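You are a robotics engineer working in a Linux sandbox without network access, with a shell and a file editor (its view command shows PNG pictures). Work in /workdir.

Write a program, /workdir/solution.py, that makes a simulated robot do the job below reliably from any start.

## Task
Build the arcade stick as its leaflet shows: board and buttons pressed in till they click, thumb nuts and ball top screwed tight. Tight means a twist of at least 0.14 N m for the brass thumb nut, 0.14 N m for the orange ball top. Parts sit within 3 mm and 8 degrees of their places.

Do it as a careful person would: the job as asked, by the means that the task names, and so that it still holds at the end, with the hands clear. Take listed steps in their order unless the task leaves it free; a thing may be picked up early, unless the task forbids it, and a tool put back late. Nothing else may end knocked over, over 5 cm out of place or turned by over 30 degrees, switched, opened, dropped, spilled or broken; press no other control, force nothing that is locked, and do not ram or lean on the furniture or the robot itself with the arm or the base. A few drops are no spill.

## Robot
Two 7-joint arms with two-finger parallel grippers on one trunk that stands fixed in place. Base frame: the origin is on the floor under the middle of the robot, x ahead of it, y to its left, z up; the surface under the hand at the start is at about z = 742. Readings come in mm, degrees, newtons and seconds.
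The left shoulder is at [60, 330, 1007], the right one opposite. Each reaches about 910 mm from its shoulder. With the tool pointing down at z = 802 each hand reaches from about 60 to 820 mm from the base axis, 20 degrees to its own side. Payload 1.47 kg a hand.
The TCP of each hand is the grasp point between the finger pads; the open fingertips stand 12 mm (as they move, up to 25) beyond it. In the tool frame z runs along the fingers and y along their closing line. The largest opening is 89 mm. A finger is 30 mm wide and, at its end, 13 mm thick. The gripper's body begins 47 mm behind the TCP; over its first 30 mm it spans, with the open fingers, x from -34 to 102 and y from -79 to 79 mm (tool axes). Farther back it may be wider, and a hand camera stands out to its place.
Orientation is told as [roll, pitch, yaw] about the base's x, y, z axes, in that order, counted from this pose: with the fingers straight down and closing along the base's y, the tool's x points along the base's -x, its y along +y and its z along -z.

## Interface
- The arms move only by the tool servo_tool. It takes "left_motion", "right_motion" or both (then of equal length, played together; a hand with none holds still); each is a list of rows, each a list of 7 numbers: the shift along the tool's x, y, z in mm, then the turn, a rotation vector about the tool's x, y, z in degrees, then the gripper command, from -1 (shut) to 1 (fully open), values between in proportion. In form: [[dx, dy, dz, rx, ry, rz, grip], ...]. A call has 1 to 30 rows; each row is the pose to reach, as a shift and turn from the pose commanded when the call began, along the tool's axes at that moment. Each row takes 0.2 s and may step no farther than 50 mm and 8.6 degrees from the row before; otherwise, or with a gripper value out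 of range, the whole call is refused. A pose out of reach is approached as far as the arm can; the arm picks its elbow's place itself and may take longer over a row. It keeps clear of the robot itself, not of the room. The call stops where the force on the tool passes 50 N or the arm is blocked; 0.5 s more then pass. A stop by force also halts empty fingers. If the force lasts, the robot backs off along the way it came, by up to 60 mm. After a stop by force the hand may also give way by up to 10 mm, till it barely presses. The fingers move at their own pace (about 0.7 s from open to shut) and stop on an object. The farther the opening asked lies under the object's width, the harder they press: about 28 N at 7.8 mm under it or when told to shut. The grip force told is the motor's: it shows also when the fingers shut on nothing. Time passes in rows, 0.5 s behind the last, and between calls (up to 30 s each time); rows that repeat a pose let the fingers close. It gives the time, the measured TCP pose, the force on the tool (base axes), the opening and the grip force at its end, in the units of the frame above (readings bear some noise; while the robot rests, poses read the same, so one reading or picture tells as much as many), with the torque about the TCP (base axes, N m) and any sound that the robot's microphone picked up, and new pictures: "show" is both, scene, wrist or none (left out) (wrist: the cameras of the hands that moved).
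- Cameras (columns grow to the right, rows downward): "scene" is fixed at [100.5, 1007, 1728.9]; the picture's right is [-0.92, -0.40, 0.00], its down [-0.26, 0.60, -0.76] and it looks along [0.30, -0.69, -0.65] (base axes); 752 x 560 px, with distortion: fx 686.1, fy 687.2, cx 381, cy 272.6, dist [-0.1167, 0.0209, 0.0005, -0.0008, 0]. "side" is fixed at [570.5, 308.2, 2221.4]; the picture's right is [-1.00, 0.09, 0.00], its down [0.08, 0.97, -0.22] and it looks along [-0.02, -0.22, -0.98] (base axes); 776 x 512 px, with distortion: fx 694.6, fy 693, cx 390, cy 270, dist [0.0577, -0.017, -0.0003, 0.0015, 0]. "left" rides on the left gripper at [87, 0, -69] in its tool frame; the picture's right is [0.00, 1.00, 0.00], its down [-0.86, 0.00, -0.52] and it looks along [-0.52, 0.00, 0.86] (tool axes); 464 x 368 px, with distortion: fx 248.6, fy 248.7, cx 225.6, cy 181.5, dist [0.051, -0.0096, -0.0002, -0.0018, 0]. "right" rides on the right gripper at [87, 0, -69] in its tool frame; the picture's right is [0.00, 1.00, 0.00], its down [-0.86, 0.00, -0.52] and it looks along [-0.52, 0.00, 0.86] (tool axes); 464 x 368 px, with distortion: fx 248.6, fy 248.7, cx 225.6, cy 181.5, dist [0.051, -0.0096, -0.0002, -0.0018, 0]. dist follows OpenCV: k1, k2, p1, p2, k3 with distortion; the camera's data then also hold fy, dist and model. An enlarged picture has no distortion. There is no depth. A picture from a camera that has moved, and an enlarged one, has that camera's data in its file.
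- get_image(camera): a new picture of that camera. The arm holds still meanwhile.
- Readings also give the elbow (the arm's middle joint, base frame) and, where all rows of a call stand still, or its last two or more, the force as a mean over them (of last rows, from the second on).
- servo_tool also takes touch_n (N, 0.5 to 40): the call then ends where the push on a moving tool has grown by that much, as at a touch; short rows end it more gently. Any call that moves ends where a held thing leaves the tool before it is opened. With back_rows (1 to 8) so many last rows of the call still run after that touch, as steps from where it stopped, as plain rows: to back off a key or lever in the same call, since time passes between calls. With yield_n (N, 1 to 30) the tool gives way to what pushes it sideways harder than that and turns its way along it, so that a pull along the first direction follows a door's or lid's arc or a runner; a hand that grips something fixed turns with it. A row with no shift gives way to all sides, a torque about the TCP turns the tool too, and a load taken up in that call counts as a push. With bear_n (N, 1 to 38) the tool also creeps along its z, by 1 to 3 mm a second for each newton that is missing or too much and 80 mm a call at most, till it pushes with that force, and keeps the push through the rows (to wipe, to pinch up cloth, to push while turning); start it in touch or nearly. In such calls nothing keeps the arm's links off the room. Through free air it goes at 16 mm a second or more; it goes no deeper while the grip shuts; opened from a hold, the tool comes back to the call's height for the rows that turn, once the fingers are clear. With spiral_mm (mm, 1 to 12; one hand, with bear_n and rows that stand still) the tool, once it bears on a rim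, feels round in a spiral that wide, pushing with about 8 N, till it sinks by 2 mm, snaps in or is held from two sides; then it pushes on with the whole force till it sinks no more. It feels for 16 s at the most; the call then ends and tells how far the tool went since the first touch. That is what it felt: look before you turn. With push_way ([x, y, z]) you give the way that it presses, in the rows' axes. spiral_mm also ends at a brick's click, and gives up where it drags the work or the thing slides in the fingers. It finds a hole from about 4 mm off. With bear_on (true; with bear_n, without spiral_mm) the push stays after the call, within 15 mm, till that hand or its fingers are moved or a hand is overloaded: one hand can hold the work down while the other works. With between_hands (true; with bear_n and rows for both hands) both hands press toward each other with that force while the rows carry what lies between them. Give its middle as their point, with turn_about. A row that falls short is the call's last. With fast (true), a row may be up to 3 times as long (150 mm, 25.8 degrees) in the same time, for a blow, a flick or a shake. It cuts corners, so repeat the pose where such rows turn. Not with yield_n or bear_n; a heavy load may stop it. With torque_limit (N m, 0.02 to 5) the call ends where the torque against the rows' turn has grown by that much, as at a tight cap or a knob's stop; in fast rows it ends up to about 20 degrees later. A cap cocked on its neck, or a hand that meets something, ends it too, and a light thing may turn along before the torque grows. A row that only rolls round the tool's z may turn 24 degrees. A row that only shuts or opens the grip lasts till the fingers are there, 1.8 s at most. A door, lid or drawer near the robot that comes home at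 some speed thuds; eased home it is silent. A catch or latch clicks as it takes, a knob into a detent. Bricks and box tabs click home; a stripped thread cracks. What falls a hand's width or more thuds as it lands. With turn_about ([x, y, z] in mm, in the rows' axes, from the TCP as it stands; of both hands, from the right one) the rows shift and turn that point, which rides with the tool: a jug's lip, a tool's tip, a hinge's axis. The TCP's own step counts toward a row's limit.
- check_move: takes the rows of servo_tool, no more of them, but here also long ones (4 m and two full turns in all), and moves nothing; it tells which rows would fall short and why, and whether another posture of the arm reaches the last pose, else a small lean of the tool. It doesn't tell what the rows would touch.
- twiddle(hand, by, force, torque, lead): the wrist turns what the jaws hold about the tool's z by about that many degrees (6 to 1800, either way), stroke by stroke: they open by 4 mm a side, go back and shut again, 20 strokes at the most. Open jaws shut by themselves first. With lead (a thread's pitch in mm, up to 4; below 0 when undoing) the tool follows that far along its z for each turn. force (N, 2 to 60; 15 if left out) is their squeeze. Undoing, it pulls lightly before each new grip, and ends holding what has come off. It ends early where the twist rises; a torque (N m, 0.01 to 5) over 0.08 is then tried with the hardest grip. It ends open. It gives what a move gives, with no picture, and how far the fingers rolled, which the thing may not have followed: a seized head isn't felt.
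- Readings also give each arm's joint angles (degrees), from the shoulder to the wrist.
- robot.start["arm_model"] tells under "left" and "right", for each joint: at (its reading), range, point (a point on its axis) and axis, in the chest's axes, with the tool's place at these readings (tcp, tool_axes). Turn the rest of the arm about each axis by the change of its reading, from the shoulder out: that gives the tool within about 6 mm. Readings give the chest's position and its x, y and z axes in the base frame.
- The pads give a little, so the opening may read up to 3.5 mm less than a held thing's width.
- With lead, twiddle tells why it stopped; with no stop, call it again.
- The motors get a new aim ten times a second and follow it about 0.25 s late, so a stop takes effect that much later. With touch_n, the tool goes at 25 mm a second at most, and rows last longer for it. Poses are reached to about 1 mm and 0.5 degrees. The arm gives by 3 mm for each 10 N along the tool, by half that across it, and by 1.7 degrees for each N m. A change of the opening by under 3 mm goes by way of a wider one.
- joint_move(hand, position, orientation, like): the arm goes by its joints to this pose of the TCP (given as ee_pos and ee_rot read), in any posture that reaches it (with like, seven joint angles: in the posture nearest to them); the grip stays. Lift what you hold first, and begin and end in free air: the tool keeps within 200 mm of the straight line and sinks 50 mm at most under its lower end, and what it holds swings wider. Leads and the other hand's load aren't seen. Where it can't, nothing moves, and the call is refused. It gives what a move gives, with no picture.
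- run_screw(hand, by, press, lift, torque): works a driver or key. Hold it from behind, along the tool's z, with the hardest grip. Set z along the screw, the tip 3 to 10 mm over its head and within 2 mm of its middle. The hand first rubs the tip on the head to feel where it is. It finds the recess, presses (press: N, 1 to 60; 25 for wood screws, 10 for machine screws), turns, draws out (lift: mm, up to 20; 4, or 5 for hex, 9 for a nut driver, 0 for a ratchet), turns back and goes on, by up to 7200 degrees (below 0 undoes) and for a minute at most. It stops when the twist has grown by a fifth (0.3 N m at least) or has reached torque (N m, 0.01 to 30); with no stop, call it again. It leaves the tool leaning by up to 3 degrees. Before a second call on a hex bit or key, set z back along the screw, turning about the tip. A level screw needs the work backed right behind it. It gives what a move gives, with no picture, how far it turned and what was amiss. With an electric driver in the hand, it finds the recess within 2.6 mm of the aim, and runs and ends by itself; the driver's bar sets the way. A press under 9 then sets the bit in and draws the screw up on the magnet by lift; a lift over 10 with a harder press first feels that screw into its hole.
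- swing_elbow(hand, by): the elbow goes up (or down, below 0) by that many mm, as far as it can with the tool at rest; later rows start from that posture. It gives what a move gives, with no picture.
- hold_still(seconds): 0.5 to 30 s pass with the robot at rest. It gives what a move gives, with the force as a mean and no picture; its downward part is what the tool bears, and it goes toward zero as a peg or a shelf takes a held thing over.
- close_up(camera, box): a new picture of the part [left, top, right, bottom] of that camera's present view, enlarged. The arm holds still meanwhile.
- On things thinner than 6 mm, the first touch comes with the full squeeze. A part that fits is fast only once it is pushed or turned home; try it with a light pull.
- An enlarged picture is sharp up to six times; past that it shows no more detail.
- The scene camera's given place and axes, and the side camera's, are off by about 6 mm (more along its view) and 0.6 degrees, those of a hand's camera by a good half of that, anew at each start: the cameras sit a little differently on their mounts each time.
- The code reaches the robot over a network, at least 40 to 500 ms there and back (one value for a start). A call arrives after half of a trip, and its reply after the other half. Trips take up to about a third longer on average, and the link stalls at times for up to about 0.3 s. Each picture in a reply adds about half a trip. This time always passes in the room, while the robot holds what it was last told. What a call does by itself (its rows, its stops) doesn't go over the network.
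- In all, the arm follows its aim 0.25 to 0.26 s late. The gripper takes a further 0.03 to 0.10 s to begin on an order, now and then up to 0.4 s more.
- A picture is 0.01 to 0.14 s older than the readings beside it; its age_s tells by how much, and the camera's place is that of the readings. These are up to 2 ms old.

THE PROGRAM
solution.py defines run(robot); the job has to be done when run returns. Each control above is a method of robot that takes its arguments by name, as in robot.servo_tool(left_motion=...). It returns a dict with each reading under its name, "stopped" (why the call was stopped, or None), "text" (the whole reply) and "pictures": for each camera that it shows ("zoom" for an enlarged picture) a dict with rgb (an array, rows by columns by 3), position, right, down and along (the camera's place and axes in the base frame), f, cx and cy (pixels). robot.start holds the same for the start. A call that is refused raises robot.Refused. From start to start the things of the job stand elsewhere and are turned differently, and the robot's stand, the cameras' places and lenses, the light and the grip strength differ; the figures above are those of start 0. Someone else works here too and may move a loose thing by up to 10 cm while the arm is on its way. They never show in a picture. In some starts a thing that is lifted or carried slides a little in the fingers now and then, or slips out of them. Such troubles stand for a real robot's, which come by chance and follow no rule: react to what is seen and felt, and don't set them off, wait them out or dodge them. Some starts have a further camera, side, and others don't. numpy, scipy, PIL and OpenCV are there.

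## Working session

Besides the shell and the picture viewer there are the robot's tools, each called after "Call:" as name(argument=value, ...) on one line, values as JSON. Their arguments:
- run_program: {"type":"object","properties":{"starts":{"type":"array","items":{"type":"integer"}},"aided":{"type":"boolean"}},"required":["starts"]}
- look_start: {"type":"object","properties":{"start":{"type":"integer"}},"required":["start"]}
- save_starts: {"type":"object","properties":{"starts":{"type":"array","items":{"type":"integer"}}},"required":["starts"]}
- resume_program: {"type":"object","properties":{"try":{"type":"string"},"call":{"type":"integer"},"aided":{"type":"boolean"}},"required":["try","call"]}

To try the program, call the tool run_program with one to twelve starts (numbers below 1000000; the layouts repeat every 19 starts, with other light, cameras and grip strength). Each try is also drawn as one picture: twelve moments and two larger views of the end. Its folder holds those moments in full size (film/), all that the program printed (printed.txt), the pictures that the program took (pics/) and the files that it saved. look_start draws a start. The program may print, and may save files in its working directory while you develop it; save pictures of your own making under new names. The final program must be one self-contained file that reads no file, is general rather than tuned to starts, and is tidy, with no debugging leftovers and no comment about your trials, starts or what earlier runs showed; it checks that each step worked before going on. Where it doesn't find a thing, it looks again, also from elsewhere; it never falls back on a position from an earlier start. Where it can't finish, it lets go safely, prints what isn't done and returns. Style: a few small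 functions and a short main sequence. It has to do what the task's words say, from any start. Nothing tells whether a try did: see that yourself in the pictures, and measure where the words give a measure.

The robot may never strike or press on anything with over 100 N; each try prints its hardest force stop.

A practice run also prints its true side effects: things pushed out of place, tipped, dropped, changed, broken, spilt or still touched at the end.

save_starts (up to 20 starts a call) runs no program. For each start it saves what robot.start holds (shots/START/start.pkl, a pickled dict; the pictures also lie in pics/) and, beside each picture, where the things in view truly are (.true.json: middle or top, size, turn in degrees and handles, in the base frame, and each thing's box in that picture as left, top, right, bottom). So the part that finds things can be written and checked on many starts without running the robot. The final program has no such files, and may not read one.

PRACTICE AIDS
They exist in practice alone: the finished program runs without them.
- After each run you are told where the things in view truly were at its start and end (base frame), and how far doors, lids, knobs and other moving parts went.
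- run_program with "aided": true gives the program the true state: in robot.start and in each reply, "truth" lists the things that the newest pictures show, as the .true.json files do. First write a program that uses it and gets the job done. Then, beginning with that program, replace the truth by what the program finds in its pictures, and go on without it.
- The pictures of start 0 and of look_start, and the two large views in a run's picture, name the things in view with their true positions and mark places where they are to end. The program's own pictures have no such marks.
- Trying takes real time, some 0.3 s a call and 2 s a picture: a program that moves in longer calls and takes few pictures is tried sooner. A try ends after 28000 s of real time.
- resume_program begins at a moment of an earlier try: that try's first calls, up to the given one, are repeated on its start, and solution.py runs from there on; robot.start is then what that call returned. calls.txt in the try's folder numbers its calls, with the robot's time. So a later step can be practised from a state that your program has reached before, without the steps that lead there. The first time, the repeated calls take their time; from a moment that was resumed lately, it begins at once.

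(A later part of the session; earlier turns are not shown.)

```bash
cd /workdir && ls && cat core.py
```

```text
M007.pkl
core.py
dev.py
exp.py
geo.py
layouts.py
lib0.py
mont.py
off.py
pics
runs
shapes.py
shots
solution.py
start0
t1.py
t2.py
t3.py
v
import cv2
import numpy as np
from scipy.spatial.transform import Rotation

UP = np.array([0.0, 0.0, 1.0])
inv = np.linalg.inv
norm = np.linalg.norm


# ---------------------------------------------------------------- geometry

def unit(v):
    return np.asarray(v, float) / norm(v)


def wrap(angle, period=360.0):
    return (angle + period / 2) % period - period / 2


def frame(origin=(0, 0, 0), turn=(0, 0, 0)):
    """A pose as a 4 x 4 matrix, from its origin and a rotation vector in degrees."""
    pose = np.eye(4)
    pose[:3, :3], pose[:3, 3] = Rotation.from_rotvec(np.array(turn, float), degrees=True).as_matrix(), origin
    return pose


def upright(origin, yaw=0.0):
    return frame(origin, yaw * UP)


def turn_of(pose):
    return Rotation.from_matrix(pose[:3, :3]).as_rotvec(degrees=True)


def yaw_of(pose):
    return np.degrees(np.arctan2(pose[1, 0], pose[0, 0]))


def tilt_of(pose):
    return np.degrees(np.arccos(np.clip(pose[2, 2], -1, 1)))


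def carry(pose, points):
    return np.asarray(points, float) @ pose[:3, :3].T + pose[:3, 3]


def nudged(pose, shift=(0, 0, 0), turn=(0, 0, 0)):
    """The pose shifted and turned about its own origin, both along the base's axes."""
    return frame(pose[:3, 3] + shift, turn) @ frame(turn=turn_of(pose))


def raised(pose, height):
    return nudged(pose, height * UP)


def tool_pose(tcp, yaw=0.0, pitch=0.0, roll=0.0):
    turn = Rotation.from_euler("xyz", [roll, pitch, yaw], degrees=True).as_rotvec(degrees=True)
    return frame(tcp, turn) @ frame(turn=(0, 180, 0))


def fingertip(opening):
    """How far the fingertips stand beyond the TCP."""
    return np.sqrt(55 ** 2 - (opening / 2 - 8.9) ** 2) - 30.0


# Edges are rows of a point and the edge's direction there.

def circle(centre, radius, count=24):
    a = (np.arange(count) + 0.5) * 2 * np.pi / count
    return np.c_[np.asarray(centre) + radius * np.c_[np.cos(a), np.sin(a), 0 * a], -np.sin(a), np.cos(a), 0 * a]


def line(start, end, step):
    way = np.subtract(end, start)
    count = max(1, int(norm(way) / step))
    return np.c_[start + np.outer((np.arange(count) + 0.5) / count, way), np.tile(unit(way), (count, 1))]


def polyline(corners, z, step):
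    return np.vstack([line((*a, z), (*b, z), step) for a, b in zip(corners, corners[1:])])


def rectangle(x, y, width, depth, z, step):
    signs = [(-1, -1), (1, -1), (1, 1), (-1, 1), (-1, -1)]
    return polyline([(x + a * width / 2, y + b * depth / 2) for a, b in signs], z, step)


def placed(pose, edges):
    return np.c_[carry(pose, edges[:, :3]), edges[:, 3:] @ pose[:3, :3].T]


class Shape:
    """Cylinders (x, y, radius, bottom, top), boxes (x, y, width, depth, bottom, top), spheres and drawn edges."""

    def __init__(self, cylinders=(), boxes=(), spheres=(), marks=(), step=2.0):
        self.cylinders, self.boxes, self.spheres, self.step = cylinders, boxes, spheres, step
        self.fixed = list(marks)
        for x, y, radius, *levels in cylinders:
            self.fixed += [circle((x, y, z), radius, max(10, int(6.3 * radius / step))) for z in levels]
        for *plan, bottom, top in boxes:
            self.fixed += [rectangle(*plan, z, step) for z in (bottom, top)]

    def contains(self, points, margin=0.0):
        x, y, z = np.moveaxis(points, -1, 0)
        inside = np.zeros(x.shape, bool)
        for cx, cy, radius, bottom, top in self.cylinders:
            inside |= (np.hypot(x - cx, y - cy) < radius + margin) & (z > bottom - margin) & (z < top + margin)
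        for cx, cy, width, depth, bottom, top in self.boxes:
            inside |= ((abs(x - cx) < width / 2 + margin) & (abs(y - cy) < depth / 2 + margin)
                       & (z > bottom - margin) & (z < top + margin))
        for height, radius in self.spheres:
            inside |= np.hypot(np.hypot(x, y), z - height) < radius + margin
        return inside

    def hides(self, points, eye, depths=np.geomspace(0.4, 90, 36)):
        way = (eye - points) / norm(eye - points, axis=1, keepdims=True)
        return self.contains(points[:, None] + way[:, None] * depths[:, None], -0.1).any(1)

    def outline(self, eye):
        """The edges that are seen from the eye."""
        edges = list(self.fixed)
        for x, y, radius, bottom, top in self.cylinders:
            bearing = np.arctan2(eye[1] - y, eye[0] - x)
            spread = np.arccos(radius / max(radius, np.hypot(eye[0] - x, eye[1] - y)))
            for a in (bearing - spread, bearing + spread):
                at = (x + radius * np.cos(a), y + radius * np.sin(a))
                edges.append(line((*at, bottom), (*at, top), self.step))
        for height, radius in self.spheres:
            way = eye - height * UP
            share = radius / norm(way)
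            facing = frame(height * UP, Rotation.align_vectors([way], [UP])[0].as_rotvec(degrees=True))
            edges.append(placed(facing, circle((0, 0, radius * share), radius * np.sqrt(1 - share ** 2), 60)))
        edges = np.vstack(edges)
        return edges[~self.hides(edges[:, :3], eye)]


def fingers(opening):
    tip = fingertip(opening)
    return Shape(boxes=[box for s in (-1, 1) for box in [(0, s * (opening / 2 + 3), 32, 8, tip - 40, tip + 1),
                                                         (0, s * (opening / 2 + 7), 28, 16, tip - 40, tip - 8),
                                                         (0, s * (opening / 2 + 12), 32, 36, -80, tip - 34)]], step=99)


# ---------------------------------------------------------------- the kit, in mm above each part's underside

HOLES = {"red": [(-10, 5), (-10, -33)], "yellow": [(26, 19), (26, -19)], "green": [(62, 19), (62, -19)],
         "blue": [(98, 13), (98, -25)], "white": [(-30, 58), (6, 58)]}
STUDS = [(-118, -68), (118, 68), (118, -68), (-118, 68)]
SHAFT = (-80, -4)
STRIPE = [[(-130, -44.6), (-41.5, -44.6), (-20.7, -60.6), (130, -60.6)],
          [(-130, -53.0), (-46.7, -53.0), (-25.9, -69.0), (130, -69.0)]]
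SIGNS = [(a, b) for a in (-1, 1) for b in (-1, 1)]

PANEL = Shape(marks=[circle((*p, 3), 12 if colour == "white" else 15) for colour in HOLES for p in HOLES[colour]]
              + [circle((*p, 3), 3, 8) for p in STUDS] + [circle((*SHAFT, 3), 12), circle((*SHAFT, 3), 29, 60)]
              + [polyline(side, 3, 3) for side in STRIPE] + [rectangle(0, 0, 260, 160, 3, 8)])
CASE = Shape(cylinders=[(40 + 26 * a, 8 + 14 * b, 3.9, 8, 14) for a, b in SIGNS],
             boxes=[(128.5 * s, 0, 3, 160, 0, 50) for s in (-1, 1)] + [(0, 78.5 * s, 260, 3, 0, 50) for s in (-1, 1)]
             + [(*p, 18, 18, 8, 50) for p in STUDS] + [(-80 + 30 * s, -4, 3.2, 63, 8, 18) for s in (-1, 1)]
             + [(-80, -4 + 30 * s, 63, 3.2, 8, 18) for s in (-1, 1)], step=4)
LEVER = Shape(cylinders=[(0, 0, 4.4, 42, 72), (0, 0, 3, 72, 81)], boxes=[(0, 0, 55.2, 55.2, 0, 21), (0, 0, 55.8, 55.8, 41, 42)],
              marks=[circle((21 * a, 21 * b, 42), 2.5, 12) for a, b in SIGNS], step=3)
BOARD = Shape(boxes=[(0, 0, 62, 37.6, 0, 1.6), (0, -15.2, 52, 6, 1.6, 8.6), (0, 14, 12.5, 9.4, 1.6, 9.1)],
              marks=[circle((26 * s, 14, 1.6), 2, 12) for s in (-1, 1)])
NUT = Shape(cylinders=[(0, 0, 6.5, 0, 3), (0, 0, 10.75, 3, 12)], marks=[circle((0, 0, 12), 2.8, 16), circle((0, 0, 0), 3.6, 16)], step=1.2)
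BUTTON = Shape(cylinders=[(0, 0, 14.65, 0.3, 25), (0, 0, 16.6, 25, 27.5), (0, 0, 12.4, 27.5, 31.7)])
SLEEVE = Shape(cylinders=[(0, 0, 6.25, 0, 29.4)], marks=[circle((0, 0, z), 4.75) for z in (0, 29.4)], step=1.5)
WASHER = Shape(cylinders=[(0, 0, 18.9, 0, 2)], marks=[circle((0, 0, z), 7) for z in (0, 2)])
BALL = Shape(spheres=[(16.0, 17.4)])


# ---------------------------------------------------------------- pictures

class View:
    """An undistorted picture, with the poses of the tool and the camera."""

    def __init__(self, picture, tool, mount, opening):
        self.rgb = picture["rgb"].astype(np.float32)
        self.f, self.centre = picture["f"], np.array([picture["cx"], picture["cy"]]) - 0.5
        self.tool, self.camera, self.opening = tool, tool @ mount, opening

    @property
    def eye(self):
        return self.camera[:3, 3]

    def project(self, points):
        local = (np.asarray(points) - self.eye) @ self.camera[:3, :3]
        return self.centre + self.f * local[..., :2] / local[..., 2:]

    def point_at(self, pixel, z):
        flat = (np.asarray(pixel) - self.centre) / self.f
        ray = np.concatenate([flat, np.ones_like(flat[..., :1])], -1) @ self.camera[:3, :3].T
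        return self.eye + ray * (z - self.eye[2]) / ray[..., 2:]

    def shows(self, points, border=4):
        pixels, to_tool = self.project(points), inv(self.tool)
        inside = np.all((pixels > border) & (pixels < np.array(self.rgb.shape[1::-1]) - border - 1), axis=1)
        local, eye = carry(to_tool, points), carry(to_tool, self.eye)
        start = eye + (local - eye) * np.minimum(1, 150 / norm(local - eye, axis=1, keepdims=True))
        return inside & ~fingers(self.opening).hides(start, eye, np.arange(1.0, 90, 3))

    def outline(self, shape, pose):
        """The shape's edges that this picture shows, in the shape's own frame."""
        edges = shape.outline(carry(inv(pose), self.eye))
        return edges[self.shows(carry(pose, edges[:, :3]))]

    def find_edges(self, edges, reach):
        """For each edge point: the nearest sharp change of colour across it, the normal, and whether there is one."""
        at = self.project(edges[:, :3])
        along = self.project(edges[:, :3] + 0.1 * edges[:, 3:]) - at
        along /= norm(along, axis=1, keepdims=True) + 1e-9
        normal, steps = along[:, ::-1] * [1, -1], np.arange(-reach - 1, reach + 1.01, 0.5)
        grid = at[:, None] + steps[:, None] * normal[:, None]
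        profile = sum(cv2.remap(self.rgb, np.float32(grid + side * along[:, None]), None, cv2.INTER_LINEAR,
                                borderMode=cv2.BORDER_REPLICATE) for side in (-1, 0, 1)) / 3
        slope, steps = norm(profile[:, 2:] - profile[:, :-2], axis=2), steps[1:-1]
        best = (np.sqrt(slope) * np.exp(-0.4 * (steps / reach) ** 2))[:, 1:-1].argmax(1) + 1
        before, peak, after = (slope[np.arange(len(best)), best + k] for k in (-1, 0, 1))
        offset = steps[best] + 0.25 * np.clip((before - after) / np.minimum(before - 2 * peak + after, -1e-6), -2, 2)
        return at + offset[:, None] * normal, normal, (peak > 6) & (peak >= before) & (peak >= after)


def fit_step(model, x, reach, stiffness):
    """Moves x so that the edges of model(x), a list of (view, edges), come onto the pictures' edges."""
    found = [view.find_edges(edges, reach) for view, edges in model(x)]
    good = np.concatenate([f[2] for f in found])

    def misses(x):
        return np.concatenate([((view.project(edges[:, :3]) - pixels) * normal).sum(1)
                               for (view, edges), (pixels, normal, _) in zip(model(x), found)])

    miss = misses(x)
    slope = np.array([misses(x + 0.01 * e) - miss for e in np.eye(len(x))]).T / 0.01
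    step, spring = 0 * x, np.diag(stiffness + 0 * x)
    for width in np.geomspace(reach, max(0.5, reach / 5), 6):
        weighted = slope.T * good / (1 + ((miss + slope @ step) / width) ** 2)
        step = -np.linalg.solve(weighted @ slope + spring, weighted @ miss + spring @ x)
    return x + step, np.mean(good & (abs(miss + slope @ step) < 1.5))


FLAT = np.array([0.01, 0.01, 1e5, 1e5, 1e5, 0.01])
FREE = np.full(6, 0.01)


def fit_pose(views, shape, guess, stiffness=FLAT, reaches=(12, 8, 5, 3, 2)):
    """The pose near the guess at which the shape matches the views, and the share of its edges that match."""
    x, quality = np.zeros(6), 0.0
    for reach in reaches:
        seen = [(view, view.outline(shape, nudged(guess, x[:3], x[3:]))) for view in views]
        seen = [(view, edges) for view, edges in seen if len(edges) > 10]
        if not seen:
            return guess, 0.0
        x, quality = fit_step(lambda x: [(view, placed(nudged(guess, x[:3], x[3:]), edges)) for view, edges in seen],
                              x, reach, stiffness)
    return nudged(guess, x[:3], x[3:]), quality


# ---------------------------------------------------------------- the arms

class Arm:
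    def __init__(self, rig, name):
        self.rig, self.name, self.grip = rig, name, 1.0
        self.side = 1 if name == "left" else -1
        self.lens = lens = rig.reply["pictures"][name]
        camera = frame(lens["position"])
        camera[:3, :3] = np.array([lens["right"], lens["down"], lens["along"]]).T
        self.mount = inv(self.pose) @ nudged(camera)

    def read(self, key):
        return np.array(self.rig.reply[f"{self.name}_{key}"], float)

    @property
    def pose(self):
        return tool_pose(self.read("ee_pos"), *self.read("ee_rot")[::-1])

    @property
    def tcp(self):
        return self.read("ee_pos")

    @property
    def opening(self):
        return float(self.read("opening"))

    def rows(self, poses, step=45.0):
        """Rows of servo_tool that lead through the poses."""
        rows, last, back = [], self.pose, inv(self.pose)
        for pose in poses:
            shift, spin = pose[:3, 3] - last[:3, 3], turn_of(pose @ inv(last))
            count = int(max(norm(shift) / step, norm(spin) / 8.2)) + 1
            for k in np.arange(1, count + 1) / count:
                row = back @ nudged(last, k * shift, k * spin)
                rows.append([*row[:3, 3], *turn_of(row), self.grip])
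            last = pose
        return rows

    def play(self, rows, **options):
        return self.rig.call("servo_tool", **{self.name + "_motion": np.array(rows).tolist()}, **options)

    def move(self, *poses, step=45.0, rest=0, **options):
        for pose in poses:
            while True:
                rows = self.rows([pose], step)
                reply = self.play((rows + rows[-1:] * rest)[:30], **options)
                if reply["stopped"]:
                    return reply
                if len(rows) <= 30:
                    break
        return reply

    def settle(self, pose, tolerance=0.35, tries=5):
        """Comes down onto the pose in short steps, each of which takes out the sideways error of the last."""
        for k in range(tries, -1, -1):
            aim = raised(pose, 0.6 * k)
            if k < tries:
                aim[:2, 3] += 0.3 * (self.tcp - pose[:3, 3])[:2]
            self.move(aim, step=20)
            if norm((self.tcp - pose[:3, 3])[:2]) < tolerance:
                break

    def set_opening(self, width):
        self.grip = float(np.clip(2 * width / 88.8 - 1, -1, 1))

    def work_fingers(self, width):
        self.set_opening(width)
        return self.play([[0, 0, 0, 0, 0, 0, self.grip]])

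    def facing(self, point, distance, yaw, pitch=0.0):
        """The tool's pose from which its camera has the point in the middle of the picture."""
        return tool_pose(point - carry(tool_pose((0, 0, 0), yaw, pitch) @ self.mount, (0, 0, distance)), yaw, pitch)

    def look(self, point=None, radius=None):
        """A picture, enlarged to the given radius round the point."""
        lens, size = self.lens, np.array(self.lens["rgb"].shape[1::-1])
        box = np.r_[0, 0, size]
        if point is not None:
            local = carry(inv(self.pose @ self.mount), point)
            flat = local[:2] / local[2]
            pixel = lens["f"] * flat * (1 + lens["dist"][0] * flat @ flat) + [lens["cx"], lens["cy"]]
            half = size * np.clip(lens["f"] * radius / local[2] / size[1], 1 / 12, 1 / 2)
            pixel = np.clip(pixel, half, size - half)
            box = np.r_[pixel - half, pixel + half]
        reply = self.rig.robot.close_up(camera=self.name, box=[int(round(v)) for v in box])
        return View(reply["pictures"]["zoom"], self.pose, self.mount, self.opening)


class Rig:
    def __init__(self, robot):
        self.robot, self.reply = robot, robot.start
        self.left, self.right = Arm(self, "left"), Arm(self, "right")

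    def call(self, control, **arguments):
        self.reply = getattr(self.robot, control)(**arguments)
        return self.reply


def calibrate(arm, panel):
    """Fits the camera's place on the hand, and the panel's pose, to views of the panel from many sides."""
    views = []
    for distance, yaw, pitch, spot, radius, aside in [
            (330, 0, 20, (0, 0), 120, 90), (330, 0, 0, (0, 0), 120, -90), (160, 0, 0, (-60, -15), 50, 0),
            (250, 90, -20, (-60, -15), 80, 0), (160, 180, 0, (-60, -15), 50, 0), (160, 180, 0, (20, -20), 50, 0),
            (330, 180, 25, (0, 0), 120, -70)]:
        point = carry(panel, (*spot, 3))
        arm.move(arm.facing(point + (0, aside, 0), distance, arm.side * yaw, pitch), rest=2)
        views.append(arm.look(point, radius))
    mount, x = arm.mount, np.zeros(10)

    def model(x):
        for view in views:
            view.camera = view.tool @ mount @ frame(x[4:7], x[7:])
        return [(view, placed(nudged(panel, x[:3], x[3] * UP), edges)) for view, edges in zip(views, outlines)]

    outlines = [view.outline(PANEL, panel) for view in views]
    for reach, scale in [(10, 0), (6, 0), (4, 0), (12, 1), (8, 1), (5, 1), (3, 1), (2, 1)]:
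        outlines = [view.outline(PANEL, nudged(panel, x[:3], x[3] * UP))[:None if scale or view.f < 550 else 1] for view in views]
        x, quality = fit_step(model, x, reach, np.r_[0.01, 0.01, 1e4, [0.01] * 7])
    arm.mount = mount @ frame(x[4:7], x[7:])
    return nudged(panel, x[:3], x[3] * UP), quality
```

```bash
cd /workdir && cat dev.py && echo ------- && cat exp.py && echo ------ && cat layouts.py && cat mont.py
```

```text
import pickle,time,json,glob,os
np.set_printoptions(suppress=True,linewidth=160,precision=2)
LOG=open('log.txt','w')
def log(*a): print(*a,file=LOG,flush=True)
def draw(v,E=None,s=1.0,text=None):
    im=cv2.resize(np.clip(v.rgb,0,255).astype(np.uint8),None,fx=s,fy=s,interpolation=cv2.INTER_CUBIC)
    if E is not None:
      for u,w in v.project(E[:,:3]):
        if abs(u)<3000 and abs(w)<3000: cv2.circle(im,(int(((u+.5)*s-.5)*16),int(((w+.5)*s-.5)*16)),12,(255,0,255),-1,cv2.LINE_AA,4)
    return im[...,::-1]
NK=[0]
def keep(name,v,shape=None,pose=None):
    NK[0]+=1; name=f'{NK[0]:03d}_{name}'
    cv2.imwrite(name+'.jpg',draw(v,None if shape is None else placed(pose,v.outline(shape,pose))))
    d=dict(v.__dict__); d['rgb']=v.rgb.astype(np.uint8); d['pose']=pose; pickle.dump(d,open(name+'.pkl','wb'))
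def truth(start):
    seen={}
    for f in glob.glob(f'/workdir/shots/{start%19}/pics/*.true.json'):
        for t in json.load(open(f))['things']: seen[(t['name'],tuple(t['centre']))]=t
    out={}
    for k,t in sorted(seen.items()): out.setdefault(t['name'],[]).append(upright([*t['centre'][:2],t['foot_top_z'][0]],t['yaw']))
    return out
def layout(robot):
    for s in range(19):
        if np.allclose(pickle.load(open(f'/workdir/shots/{s}/start.pkl','rb'))['left_ee_pos'],robot.start['left_ee_pos'],atol=1.5): return s
def P(pose): return f'{pose[:3,3].round(2)} yaw {yaw_of(pose):.1f} tilt {tilt_of(pose):.1f}'
def extra(r):
    import re
    return ' | '.join(l for l in r['text'].split('\n') if not re.match(r'(left|right)_|chest|t:|(left|right) joints',l))
def state(arm,tag=''):
    log(tag,'t',arm.rig.reply['t'],arm.tcp,arm.read('ee_rot'),'F',arm.read('force'),'T',arm.read('ft_torque'),'open',arm.opening,arm.read('grip_force'),extra(arm.rig.reply))
def save_state(rig,**k):
    rig.robot,r=None,rig.robot
    pickle.dump(dict(arms={a.name:{x:y for x,y in a.__dict__.items() if x!='rig'} for a in (rig.left,rig.right)},**k),open('state.pkl','wb')); rig.robot=r
def load_state(robot,d):
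    S=pickle.load(open(f'/workdir/runs/{d}/state.pkl','rb')); rig=Rig.__new__(Rig); rig.robot,rig.reply=robot,robot.start
    for n in ('left','right'):
        a=Arm.__new__(Arm); a.__dict__.update(S['arms'][n]); a.rig=rig; setattr(rig,n,a)
    if 'left_ee_pos' not in rig.reply: rig.call('hold_still',seconds=0.5)
    return rig,S
-------
exec(open('/workdir/core.py').read()); exec(open('/workdir/dev.py').read())
def travel(arm,pose,z=930):
    a=arm.pose
    if a[2,3]<z-5: arm.move(raised(a,z-a[2,3]))
    if pose[2,3]<z-5: arm.move(raised(pose,z-pose[2,3]))
    arm.move(pose,rest=1)
def locate(arm,name,shape,guess,yaw,radius,height,dist=190,stiff=FLAT,pitch=0):
    c=carry(guess,(0,0,height)); travel(arm,arm.facing(c,dist,yaw,pitch)); v=arm.look(c,radius)
    pose,q=fit_pose([v],shape,guess,stiff,(20,12,8,5,3,2)); keep(name,v,shape,pose); log(name,P(pose),round(q,2)); return pose
def pick(arm,name,shape,pose,yaw,tipz,width,radius,height,squeeze=0):
    g=tool_pose(carry(pose,(0,0,tipz+fingertip(width))),yaw)
    arm.set_opening(width+14); arm.move(raised(g,45)); arm.settle(raised(g,12)); arm.move(g,step=5,touch_n=5); state(arm,'at grasp')
    arm.work_fingers(squeeze); state(arm,'shut'); held=inv(arm.pose)@pose
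    arm.move(raised(arm.pose,25),step=10); state(arm,'lifted')
    return check(arm,name,shape,held,radius,height)
def check(arm,name,shape,held,radius,height):
    guess=arm.pose@held; v=arm.look(carry(guess,(0,0,height)),radius); pose,q=fit_pose([v],shape,guess,FREE+.5); keep(name+'_held',v,shape,pose)
    new=inv(arm.pose)@pose; log(name,'held',held[:3,3],new[:3,3],turn_of(new@inv(held)),round(q,2)); return new
------
import json,glob,pickle
import numpy as np
def things(s):
    seen={}
    for c in ['side','scene','left','right']:
        try: t=json.load(open(f'shots/{s}/pics/000_{c}.true.json'))
        except: continue
        for th in t['things']:
            seen[(th['name'],tuple(th['centre']))]=th
    return [v for k,v in sorted(seen.items())]
if __name__=='__main__':
  for s in range(19):
    T=things(s)
    d=pickle.load(open(f'shots/{s}/start.pkl','rb'))
    o=f'{s:2d} '
    for n in ['arcade stick case','top panel','lever unit','green encoder board','orange shaft sleeve']:
        for t in T:
            if t['name']==n: o+=f"{n.split()[-1]} {t['centre'][0]:.0f},{t['centre'][1]:.0f},{t['centre'][2]:.0f} y{t['yaw']:.0f} t{t['tilt']} | "
    print(o,len(T),[ (t['name'],t['tilt']) for t in T if t['tilt']], d['left_ee_pos'],d['right_ee_pos'],d['left_ee_rot'],d['right_ee_rot'],d['chest position'])
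import cv2,numpy as np,sys,os
def mont(files,out,cols=4,scale=1.0):
    a=[]
    for f in files:
        x=cv2.imread(f)
        if f.endswith('jpg'): x=x[::-1,::-1]
        x=cv2.resize(x,(int(464*scale),int(374*scale)),interpolation=cv2.INTER_AREA)
        cv2.putText(x,os.path.basename(f)[:-4],(3,14),0,.45,(255,0,255),1); a.append(x)
    while len(a)%cols: a.append(np.zeros_like(a[0]))
    cv2.imwrite(out,np.vstack([np.hstack(a[i:i+cols]) for i in range(0,len(a),cols)]))
if __name__=='__main__': mont(sys.argv[3:],'/workdir/v/a.png',int(sys.argv[1]),float(sys.argv[2]))
```

```bash
cd /workdir && cat solution.py; ls runs; ls runs/010_start17; cat runs/010_start17/log.txt | head -60; python3 layouts.py | cut -c1-260
```

```text
exec(open('/workdir/exp.py').read())
def run(robot):
    rig=Rig(robot); L,R=rig.left,rig.right; T=truth(layout(robot))
    R.move(tool_pose([400,-450,1050]))
    panel,q=calibrate(L,T['top panel'][0]); log(P(panel),q)
    L.move(raised(L.pose,60),tool_pose([380,400,1050],90),tool_pose([380,420,1050],0))
    panel,q=calibrate(R,T['top panel'][0]); log(P(panel),q)
    case=locate(R,'case',CASE,T['arcade stick case'][0],0,120,20,330,pitch=15)
    cy=yaw_of(case)
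    lv=T['lever unit'][0]; y=wrap(yaw_of(lv)+90,90)-90
    lv=locate(R,'lever',LEVER,lv,y,50,40,220); y=wrap(yaw_of(lv)+90,90)-90; lv=upright(lv[:3,3],y)
    held=pick(R,'lever',LEVER,lv,y,25,56,45,40)
    goal=case@upright((*SHAFT,8))@inv(held)
    travel(R,raised(goal,60)); R.settle(raised(goal,13)); state(R,'above'); log('goal',P(goal))
    R.move(raised(goal,-2),step=3,touch_n=6); state(R,'in')
    R.work_fingers(68); R.move(raised(R.pose,80))
    b=locate(R,'board',BOARD,T['green encoder board'][0],0,38,3)
    held=pick(R,'board',BOARD,b,yaw_of(b)+90,-3.5,62,38,3)
    goal=case@upright((40,8,14))@inv(held)
    travel(R,raised(goal,60)); R.settle(raised(goal,7)); state(R,'above'); log('goal',P(goal))
    save_state(rig,case=case,panel=panel,goal=goal,held=held)
    R.move(raised(goal,-2),step=2,touch_n=4); state(R,'in')
    check(R,'board',BOARD,held,38,3)
    for f in (8,14,20,28):
        R.play([[0,0,0,0,0,0,-1]]*5,bear_n=f); state(R,f'bear {f}')
    R.work_fingers(74); R.move(raised(R.pose,80))
    b=locate(R,'board',BOARD,case@upright((40,8,14)),0,38,3,stiff=FREE); log(P(inv(case)@b))
    b=locate(R,'lever',LEVER,case@upright((*SHAFT,8)),0,50,40,230,stiff=FREE); log(P(inv(case)@b))
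    locate(R,'case',CASE,case,0,120,20,330,pitch=15)
002_start0
003_start0
004_start0
005_start0
006_start11
006_start17
006_start8
007_start0
008_start0
009_start10
009_start13
010_start17
001_case.jpg
001_case.pkl
002_lever.jpg
002_lever.pkl
003_lever_held.jpg
003_lever_held.pkl
004_board.jpg
004_board.pkl
005_board_held.jpg
005_board_held.pkl
006_board_held.jpg
006_board_held.pkl
007_board.jpg
007_board.pkl
008_lever.jpg
008_lever.pkl
009_case.jpg
009_case.pkl
calls.txt
film
film.png
log.txt
pics
printed.txt
solution.py
state.pkl
[353.72  68.25 762.  ] yaw -97.1 tilt 0.0 0.8799313893653516
[353.76  68.36 762.  ] yaw -97.2 tilt 0.0 0.8761006289308176
case [ 363.5  -220.49  742.  ] yaw -88.9 tilt 0.0 0.78
lever [ 513.87 -134.12  742.  ] yaw 138.8 tilt 0.0 0.64
at grasp t 68.0 [ 513.8 -135.1  787.4] [   0.     0.2 -130.9] F [0.2 0.  0.2] T [0.   0.02 0.03] open 70.1 0.1 
shut t 69.6 [ 514.1 -135.   787.8] [  -0.1    0.2 -131. ] F [ 0.8 -0.2 -0.4] T [-0.02  0.08  0.01] open 56.0 20.8 
lifted t 70.9 [ 513.6 -134.8  813.3] [   0.     0.2 -130.9] F [ 0.  -0.6 -1.5] T [0.01 0.   0.02] open 56.0 20.8 
lever held [ 0.36 -0.67 45.8 ] [-0.53 -0.13 45.6 ] [-0.15  0.14 -0.26] 0.67
above t 81.9 [ 358.  -140.   808.5] [ -0.6   0.  -88.8] F [ 0.5 -1.1 -0.9] T [0.   0.01 0.01] open 56.0 21.2 
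goal [ 358.24 -140.1   795.6 ] yaw 91.1 tilt 179.7
in t 83.9 [ 358.2 -140.7  795. ] [ -0.1   0.2 -88.8] F [ 0.5  0.  -0.1] T [0.05 0.   0.01] open 56.0 20.2 stopped in row 5 (right hand): the force on the tool changed by as much as was asked; the commanded pose now lies on the row's line, as far along as the tool got
board [566.8   11.81 762.  ] yaw -89.9 tilt 0.0 0.71
at grasp t 98.8 [567.1  11.6 778. ] [-0.3  0.3  0.1] F [ 0.  -0.2  0.6] T [ 0.01 -0.05  0.01] open 76.4 0.1 
shut t 100.4 [567.   11.6 779.3] [-0.2  0.2  0.1] F [-0.1 -1.   0.9] T [-0.02  0.    0.  ] open 61.8 21.0 
lifted t 101.7 [567.   11.5 804. ] [-0.2  0.2  0. ] F [ 0.  -1.2 -0.1] T [ 0.    0.04 -0.02] open 61.8 21.3 
board held [ 0.14  0.27 17.3 ] [ 0.18 -0.31 16.73] [ 1.1  -0.29 -0.12] 0.78
above t 109.5 [ 372.9 -260.3  782.3] [1.  0.7 1.2] F [ 0.2 -0.7  0.1] T [-0.02 -0.01  0.03] open 61.8 20.8 
goal [ 372.61 -260.27  772.73] yaw -179.0 tilt 179.0
in t 111.7 [ 372.7 -260.2  772. ] [0.8 0.4 1.1] F [ 1.3  0.1 -2.7] T [ 0.06 -0.03 -0.01] open 61.8 21.0 heard: snap | stopped in row 6 (right hand): the force on the tool changed by as much as was asked; the commanded pose now lies on the row's line, as far along as the tool got
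board held [ 0.18 -0.31 16.73] [ 0.23 -0.36 16.66] [ 0.29 -0.27  0.37] 0.69
bear 8 t 113.8 [ 372.8 -260.1  771.5] [0.6 0.4 1. ] F [-1.8 -2.6  8.6] T [-0.07  0.    0.  ] open 61.8 20.9 
bear 14 t 115.5 [ 372.9 -260.2  770.7] [0.6 0.3 1. ] F [-4.4 -4.8 12.6] T [-0.12  0.08  0.04] open 61.8 20.6 
bear 20 t 117.2 [ 372.8 -260.   769.8] [0.1 0.1 1. ] F [-4.6 -3.6 20.4] T [-0.4   0.02 -0.1 ] open 61.8 21.1 
bear 28 t 118.9 [ 372.8 -259.9  769.7] [0.  0.1 1. ] F [-7.4 -6.7 27.5] T [-0.42  0.07 -0.09] open 61.8 20.9 
board [ 372.1  -260.2   755.01] yaw -88.8 tilt 0.9 0.74
[39.88  7.82 13.01] yaw 0.1 tilt 0.9
lever [ 359.04 -140.89  748.72] yaw -88.8 tilt 0.4 0.67
[-79.67  -2.88   6.72] yaw 0.0 tilt 0.4
case [ 363.49 -220.63  742.  ] yaw -89.0 tilt 0.0 0.65
 0 case 375,-163,775 y-90 t0 | panel 380,115,763 y-90 t0 | unit 523,-57,783 y-90 t0 | board 567,62,766 y-90 t0 | sleeve 458,290,757 y15 t0 |  16 [('brass thumb nut', 19)] [434.7, 158.7, 1065.8] [443.2, -134.2, 1028.1] [0.0, 0.0, 0.0] [0.0, 0.0, 0.0] [0.0, -0.0
 1 case 342,-184,775 y-94 t0 | panel 305,109,763 y-85 t0 | unit 483,-36,783 y-85 t0 | board 517,62,766 y-90 t0 | sleeve 422,10,757 y-39 t0 |  16 [] [442.8, 134.5, 1042.5] [406.9, -220.4, 1050.7] [0.0, 0.0, 0.0] [0.0, 0.0, 0.0] [-0.1, 0.2, 1007.0]
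 2 case 384,-181,775 y-88 t0 | panel 358,116,763 y-99 t0 | unit 539,-21,783 y-90 t0 | board 567,62,766 y-90 t0 | sleeve 635,-6,757 y22 t0 |  16 [] [421.4, 191.8, 1036.9] [435.3, -230.5, 1062.7] [0.0, 0.0, 0.0] [0.0, 0.0, 0.0] [0.1, 0.0, 1007.0]
 3 case 376,-121,775 y-91 t0 | panel 348,173,763 y-98 t0 | unit 546,-116,783 y4 t0 | board 567,162,766 y-90 t0 | sleeve 494,177,765 y-83 t0 |  16 [] [412.8, 209.7, 1039.5] [443.9, -131.4, 996.5] [0.0, 0.0, 0.0] [0.0, 0.0, 0.0] [-0.1, -0.1, 1006.9]
 4 case 465,-231,775 y-94 t0 | panel 449,94,763 y-90 t0 | unit 635,-82,783 y-112 t0 | board 667,12,766 y-90 t0 | sleeve 518,253,757 y149 t0 |  16 [] [422.4, 188.9, 1066.1] [417.1, -200.7, 1064.9] [0.0, 0.0, 0.0] [0.0, 0.0, 0.0] [0.0, 0.2, 1007.0]
 5 case 363,-236,775 y85 t0 | panel 382,64,763 y-90 t0 | unit 518,-98,783 y-6 t0 | board 562,24,766 y-89 t0 | sleeve 522,21,765 y65 t0 |  16 [] [456.9, 188.3, 1028.4] [497.9, -233.9, 993.7] [0.0, 0.0, 0.1] [0.0, 0.0, 0.0] [-0.0, 0.0, 1006.9]
 6 case 424,-134,775 y-93 t0 | panel 419,203,763 y-85 t0 | unit 664,-39,783 y-85 t0 | board 617,112,766 y-90 t0 | sleeve 621,244,765 y177 t0 |  16 [] [437.8, 239.4, 1028.2] [436.4, -154.3, 1012.0] [0.0, 0.0, 0.0] [0.0, 0.0, 0.1] [0.0, 0.0, 1007.0]
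 7 case 375,-125,775 y-87 t0 | panel 385,194,763 y-90 t0 | unit 518,22,783 y104 t0 | board 567,112,766 y-90 t0 | sleeve 714,293,757 y-4 t0 |  16 [] [478.7, 236.7, 1003.4] [459.9, -169.6, 994.3] [0.0, -0.1, 0.1] [0.0, 0.0, 0.0] [-0.0, 0.0, 1006.8]
 8 case 407,-296,775 y-89 t0 | panel 421,9,763 y-88 t0 | unit 592,-121,783 y-86 t0 | board 617,-38,766 y-90 t0 | sleeve 629,260,757 y127 t0 |  16 [] [386.0, 66.0, 1059.7] [374.2, -272.2, 1086.4] [0.0, 0.0, 0.0] [0.0, 0.0, 0.0] [-0.0, 0.1, 1007.0]
 9 case 422,-324,775 y-86 t0 | panel 404,-36,763 y-86 t0 | unit 697,-446,783 y-92 t0 | board 615,-35,766 y-89 t0 | sleeve 736,132,757 y59 t0 |  16 [('red arcade button', 1)] [452.0, 99.3, 997.1] [384.0, -258.4, 1060.6] [0.0, 0.0, 0.0] [0.0, 0.0, 0.0] [-0.1, 0.
10 case 323,-187,775 y-92 t0 | panel 309,119,763 y-92 t0 | unit 459,-81,783 y177 t0 | board 543,35,766 y-91 t0 | sleeve 426,57,757 y-7 t0 |  16 [('brass thumb nut', 46)] [493.2, 204.3, 992.2] [429.0, -248.7, 1030.3] [0.0, 0.0, 0.1] [0.0, 0.0, 0.0] [-0.0, -0.3,
11 case 320,-284,775 y-93 t0 | panel 299,7,763 y-95 t0 | unit 467,-126,783 y-7 t0 | board 517,-38,766 y-90 t0 | sleeve 564,-134,757 y118 t0 |  16 [('brass thumb nut', 90)] [443.4, 132.7, 1001.3] [414.7, -205.2, 1023.7] [0.0, 0.0, 0.0] [0.0, 0.0, 0.0] [-0.0, -0
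12 case 322,-209,775 y81 t0 | panel 324,187,763 y-83 t0 | unit 475,20,783 y40 t0 | board 515,127,766 y-90 t0 | sleeve 359,381,757 y-78 t0 |  16 [] [455.1, 181.9, 994.9] [424.4, -184.4, 1073.9] [0.0, 0.0, 0.1] [0.0, 0.0, 0.0] [0.1, 0.3, 1006.9]
13 case 332,-62,775 y90 t0 | panel 309,225,763 y-97 t0 | unit 477,50,783 y-85 t0 | board 517,162,766 y-90 t0 | sleeve 573,279,757 y-60 t0 |  16 [('brass thumb nut', 90)] [377.7, 267.7, 1092.8] [460.0, -50.9, 1001.8] [0.0, 0.0, 0.0] [0.0, 0.0, 0.0] [0.1, -0.0, 
14 case 317,-189,775 y97 t0 | panel 288,152,763 y-90 t0 | unit 499,-21,783 y-85 t0 | board 517,62,766 y-90 t0 | sleeve 661,241,757 y-161 t0 |  16 [] [436.6, 153.5, 1012.5] [434.6, -159.4, 1012.0] [0.0, 0.0, 0.0] [0.0, 0.0, 0.0] [-0.0, 0.1, 1007.1]
15 case 310,-205,775 y-92 t0 | panel 312,145,763 y-98 t0 | unit 651,286,783 y-175 t0 | board 517,62,766 y-90 t0 | sleeve 578,265,757 y24 t0 |  16 [] [438.4, 148.0, 1052.1] [400.5, -231.9, 1065.5] [0.0, 0.0, 0.0] [0.0, 0.0, 0.0] [0.0, 0.2, 1007.0]
16 case 367,-131,775 y-94 t0 | panel 340,171,763 y-90 t0 | unit 602,26,783 y13 t0 | board 567,112,766 y-90 t0 | sleeve 554,395,757 y-172 t0 |  16 [] [404.4, 225.2, 1035.0] [437.1, -153.0, 1061.4] [0.0, 0.0, 0.0] [0.0, -0.1, 0.0] [-0.1, -0.0, 1007.2]
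17 case 364,-220,775 y-89 t0 | panel 354,68,763 y-97 t0 | unit 514,-134,783 y139 t0 | board 567,12,766 y-90 t0 | sleeve 671,191,757 y-68 t0 |  16 [] [444.7, 128.3, 1058.9] [412.2, -210.8, 1025.0] [0.0, 0.0, 0.0] [0.0, 0.0, 0.0] [0.1, 0.1, 1007.0]
18 case 419,-71,775 y-94 t0 | panel 432,221,763 y-91 t0 | unit 568,60,783 y-88 t0 | board 617,162,766 y-90 t0 | sleeve 701,151,757 y43 t0 |  16 [] [411.5, 212.4, 1035.9] [513.9, -107.3, 990.6] [0.0, 0.0, 0.1] [0.0, 0.0, 0.0] [0.0, 0.0, 1007.0]
```

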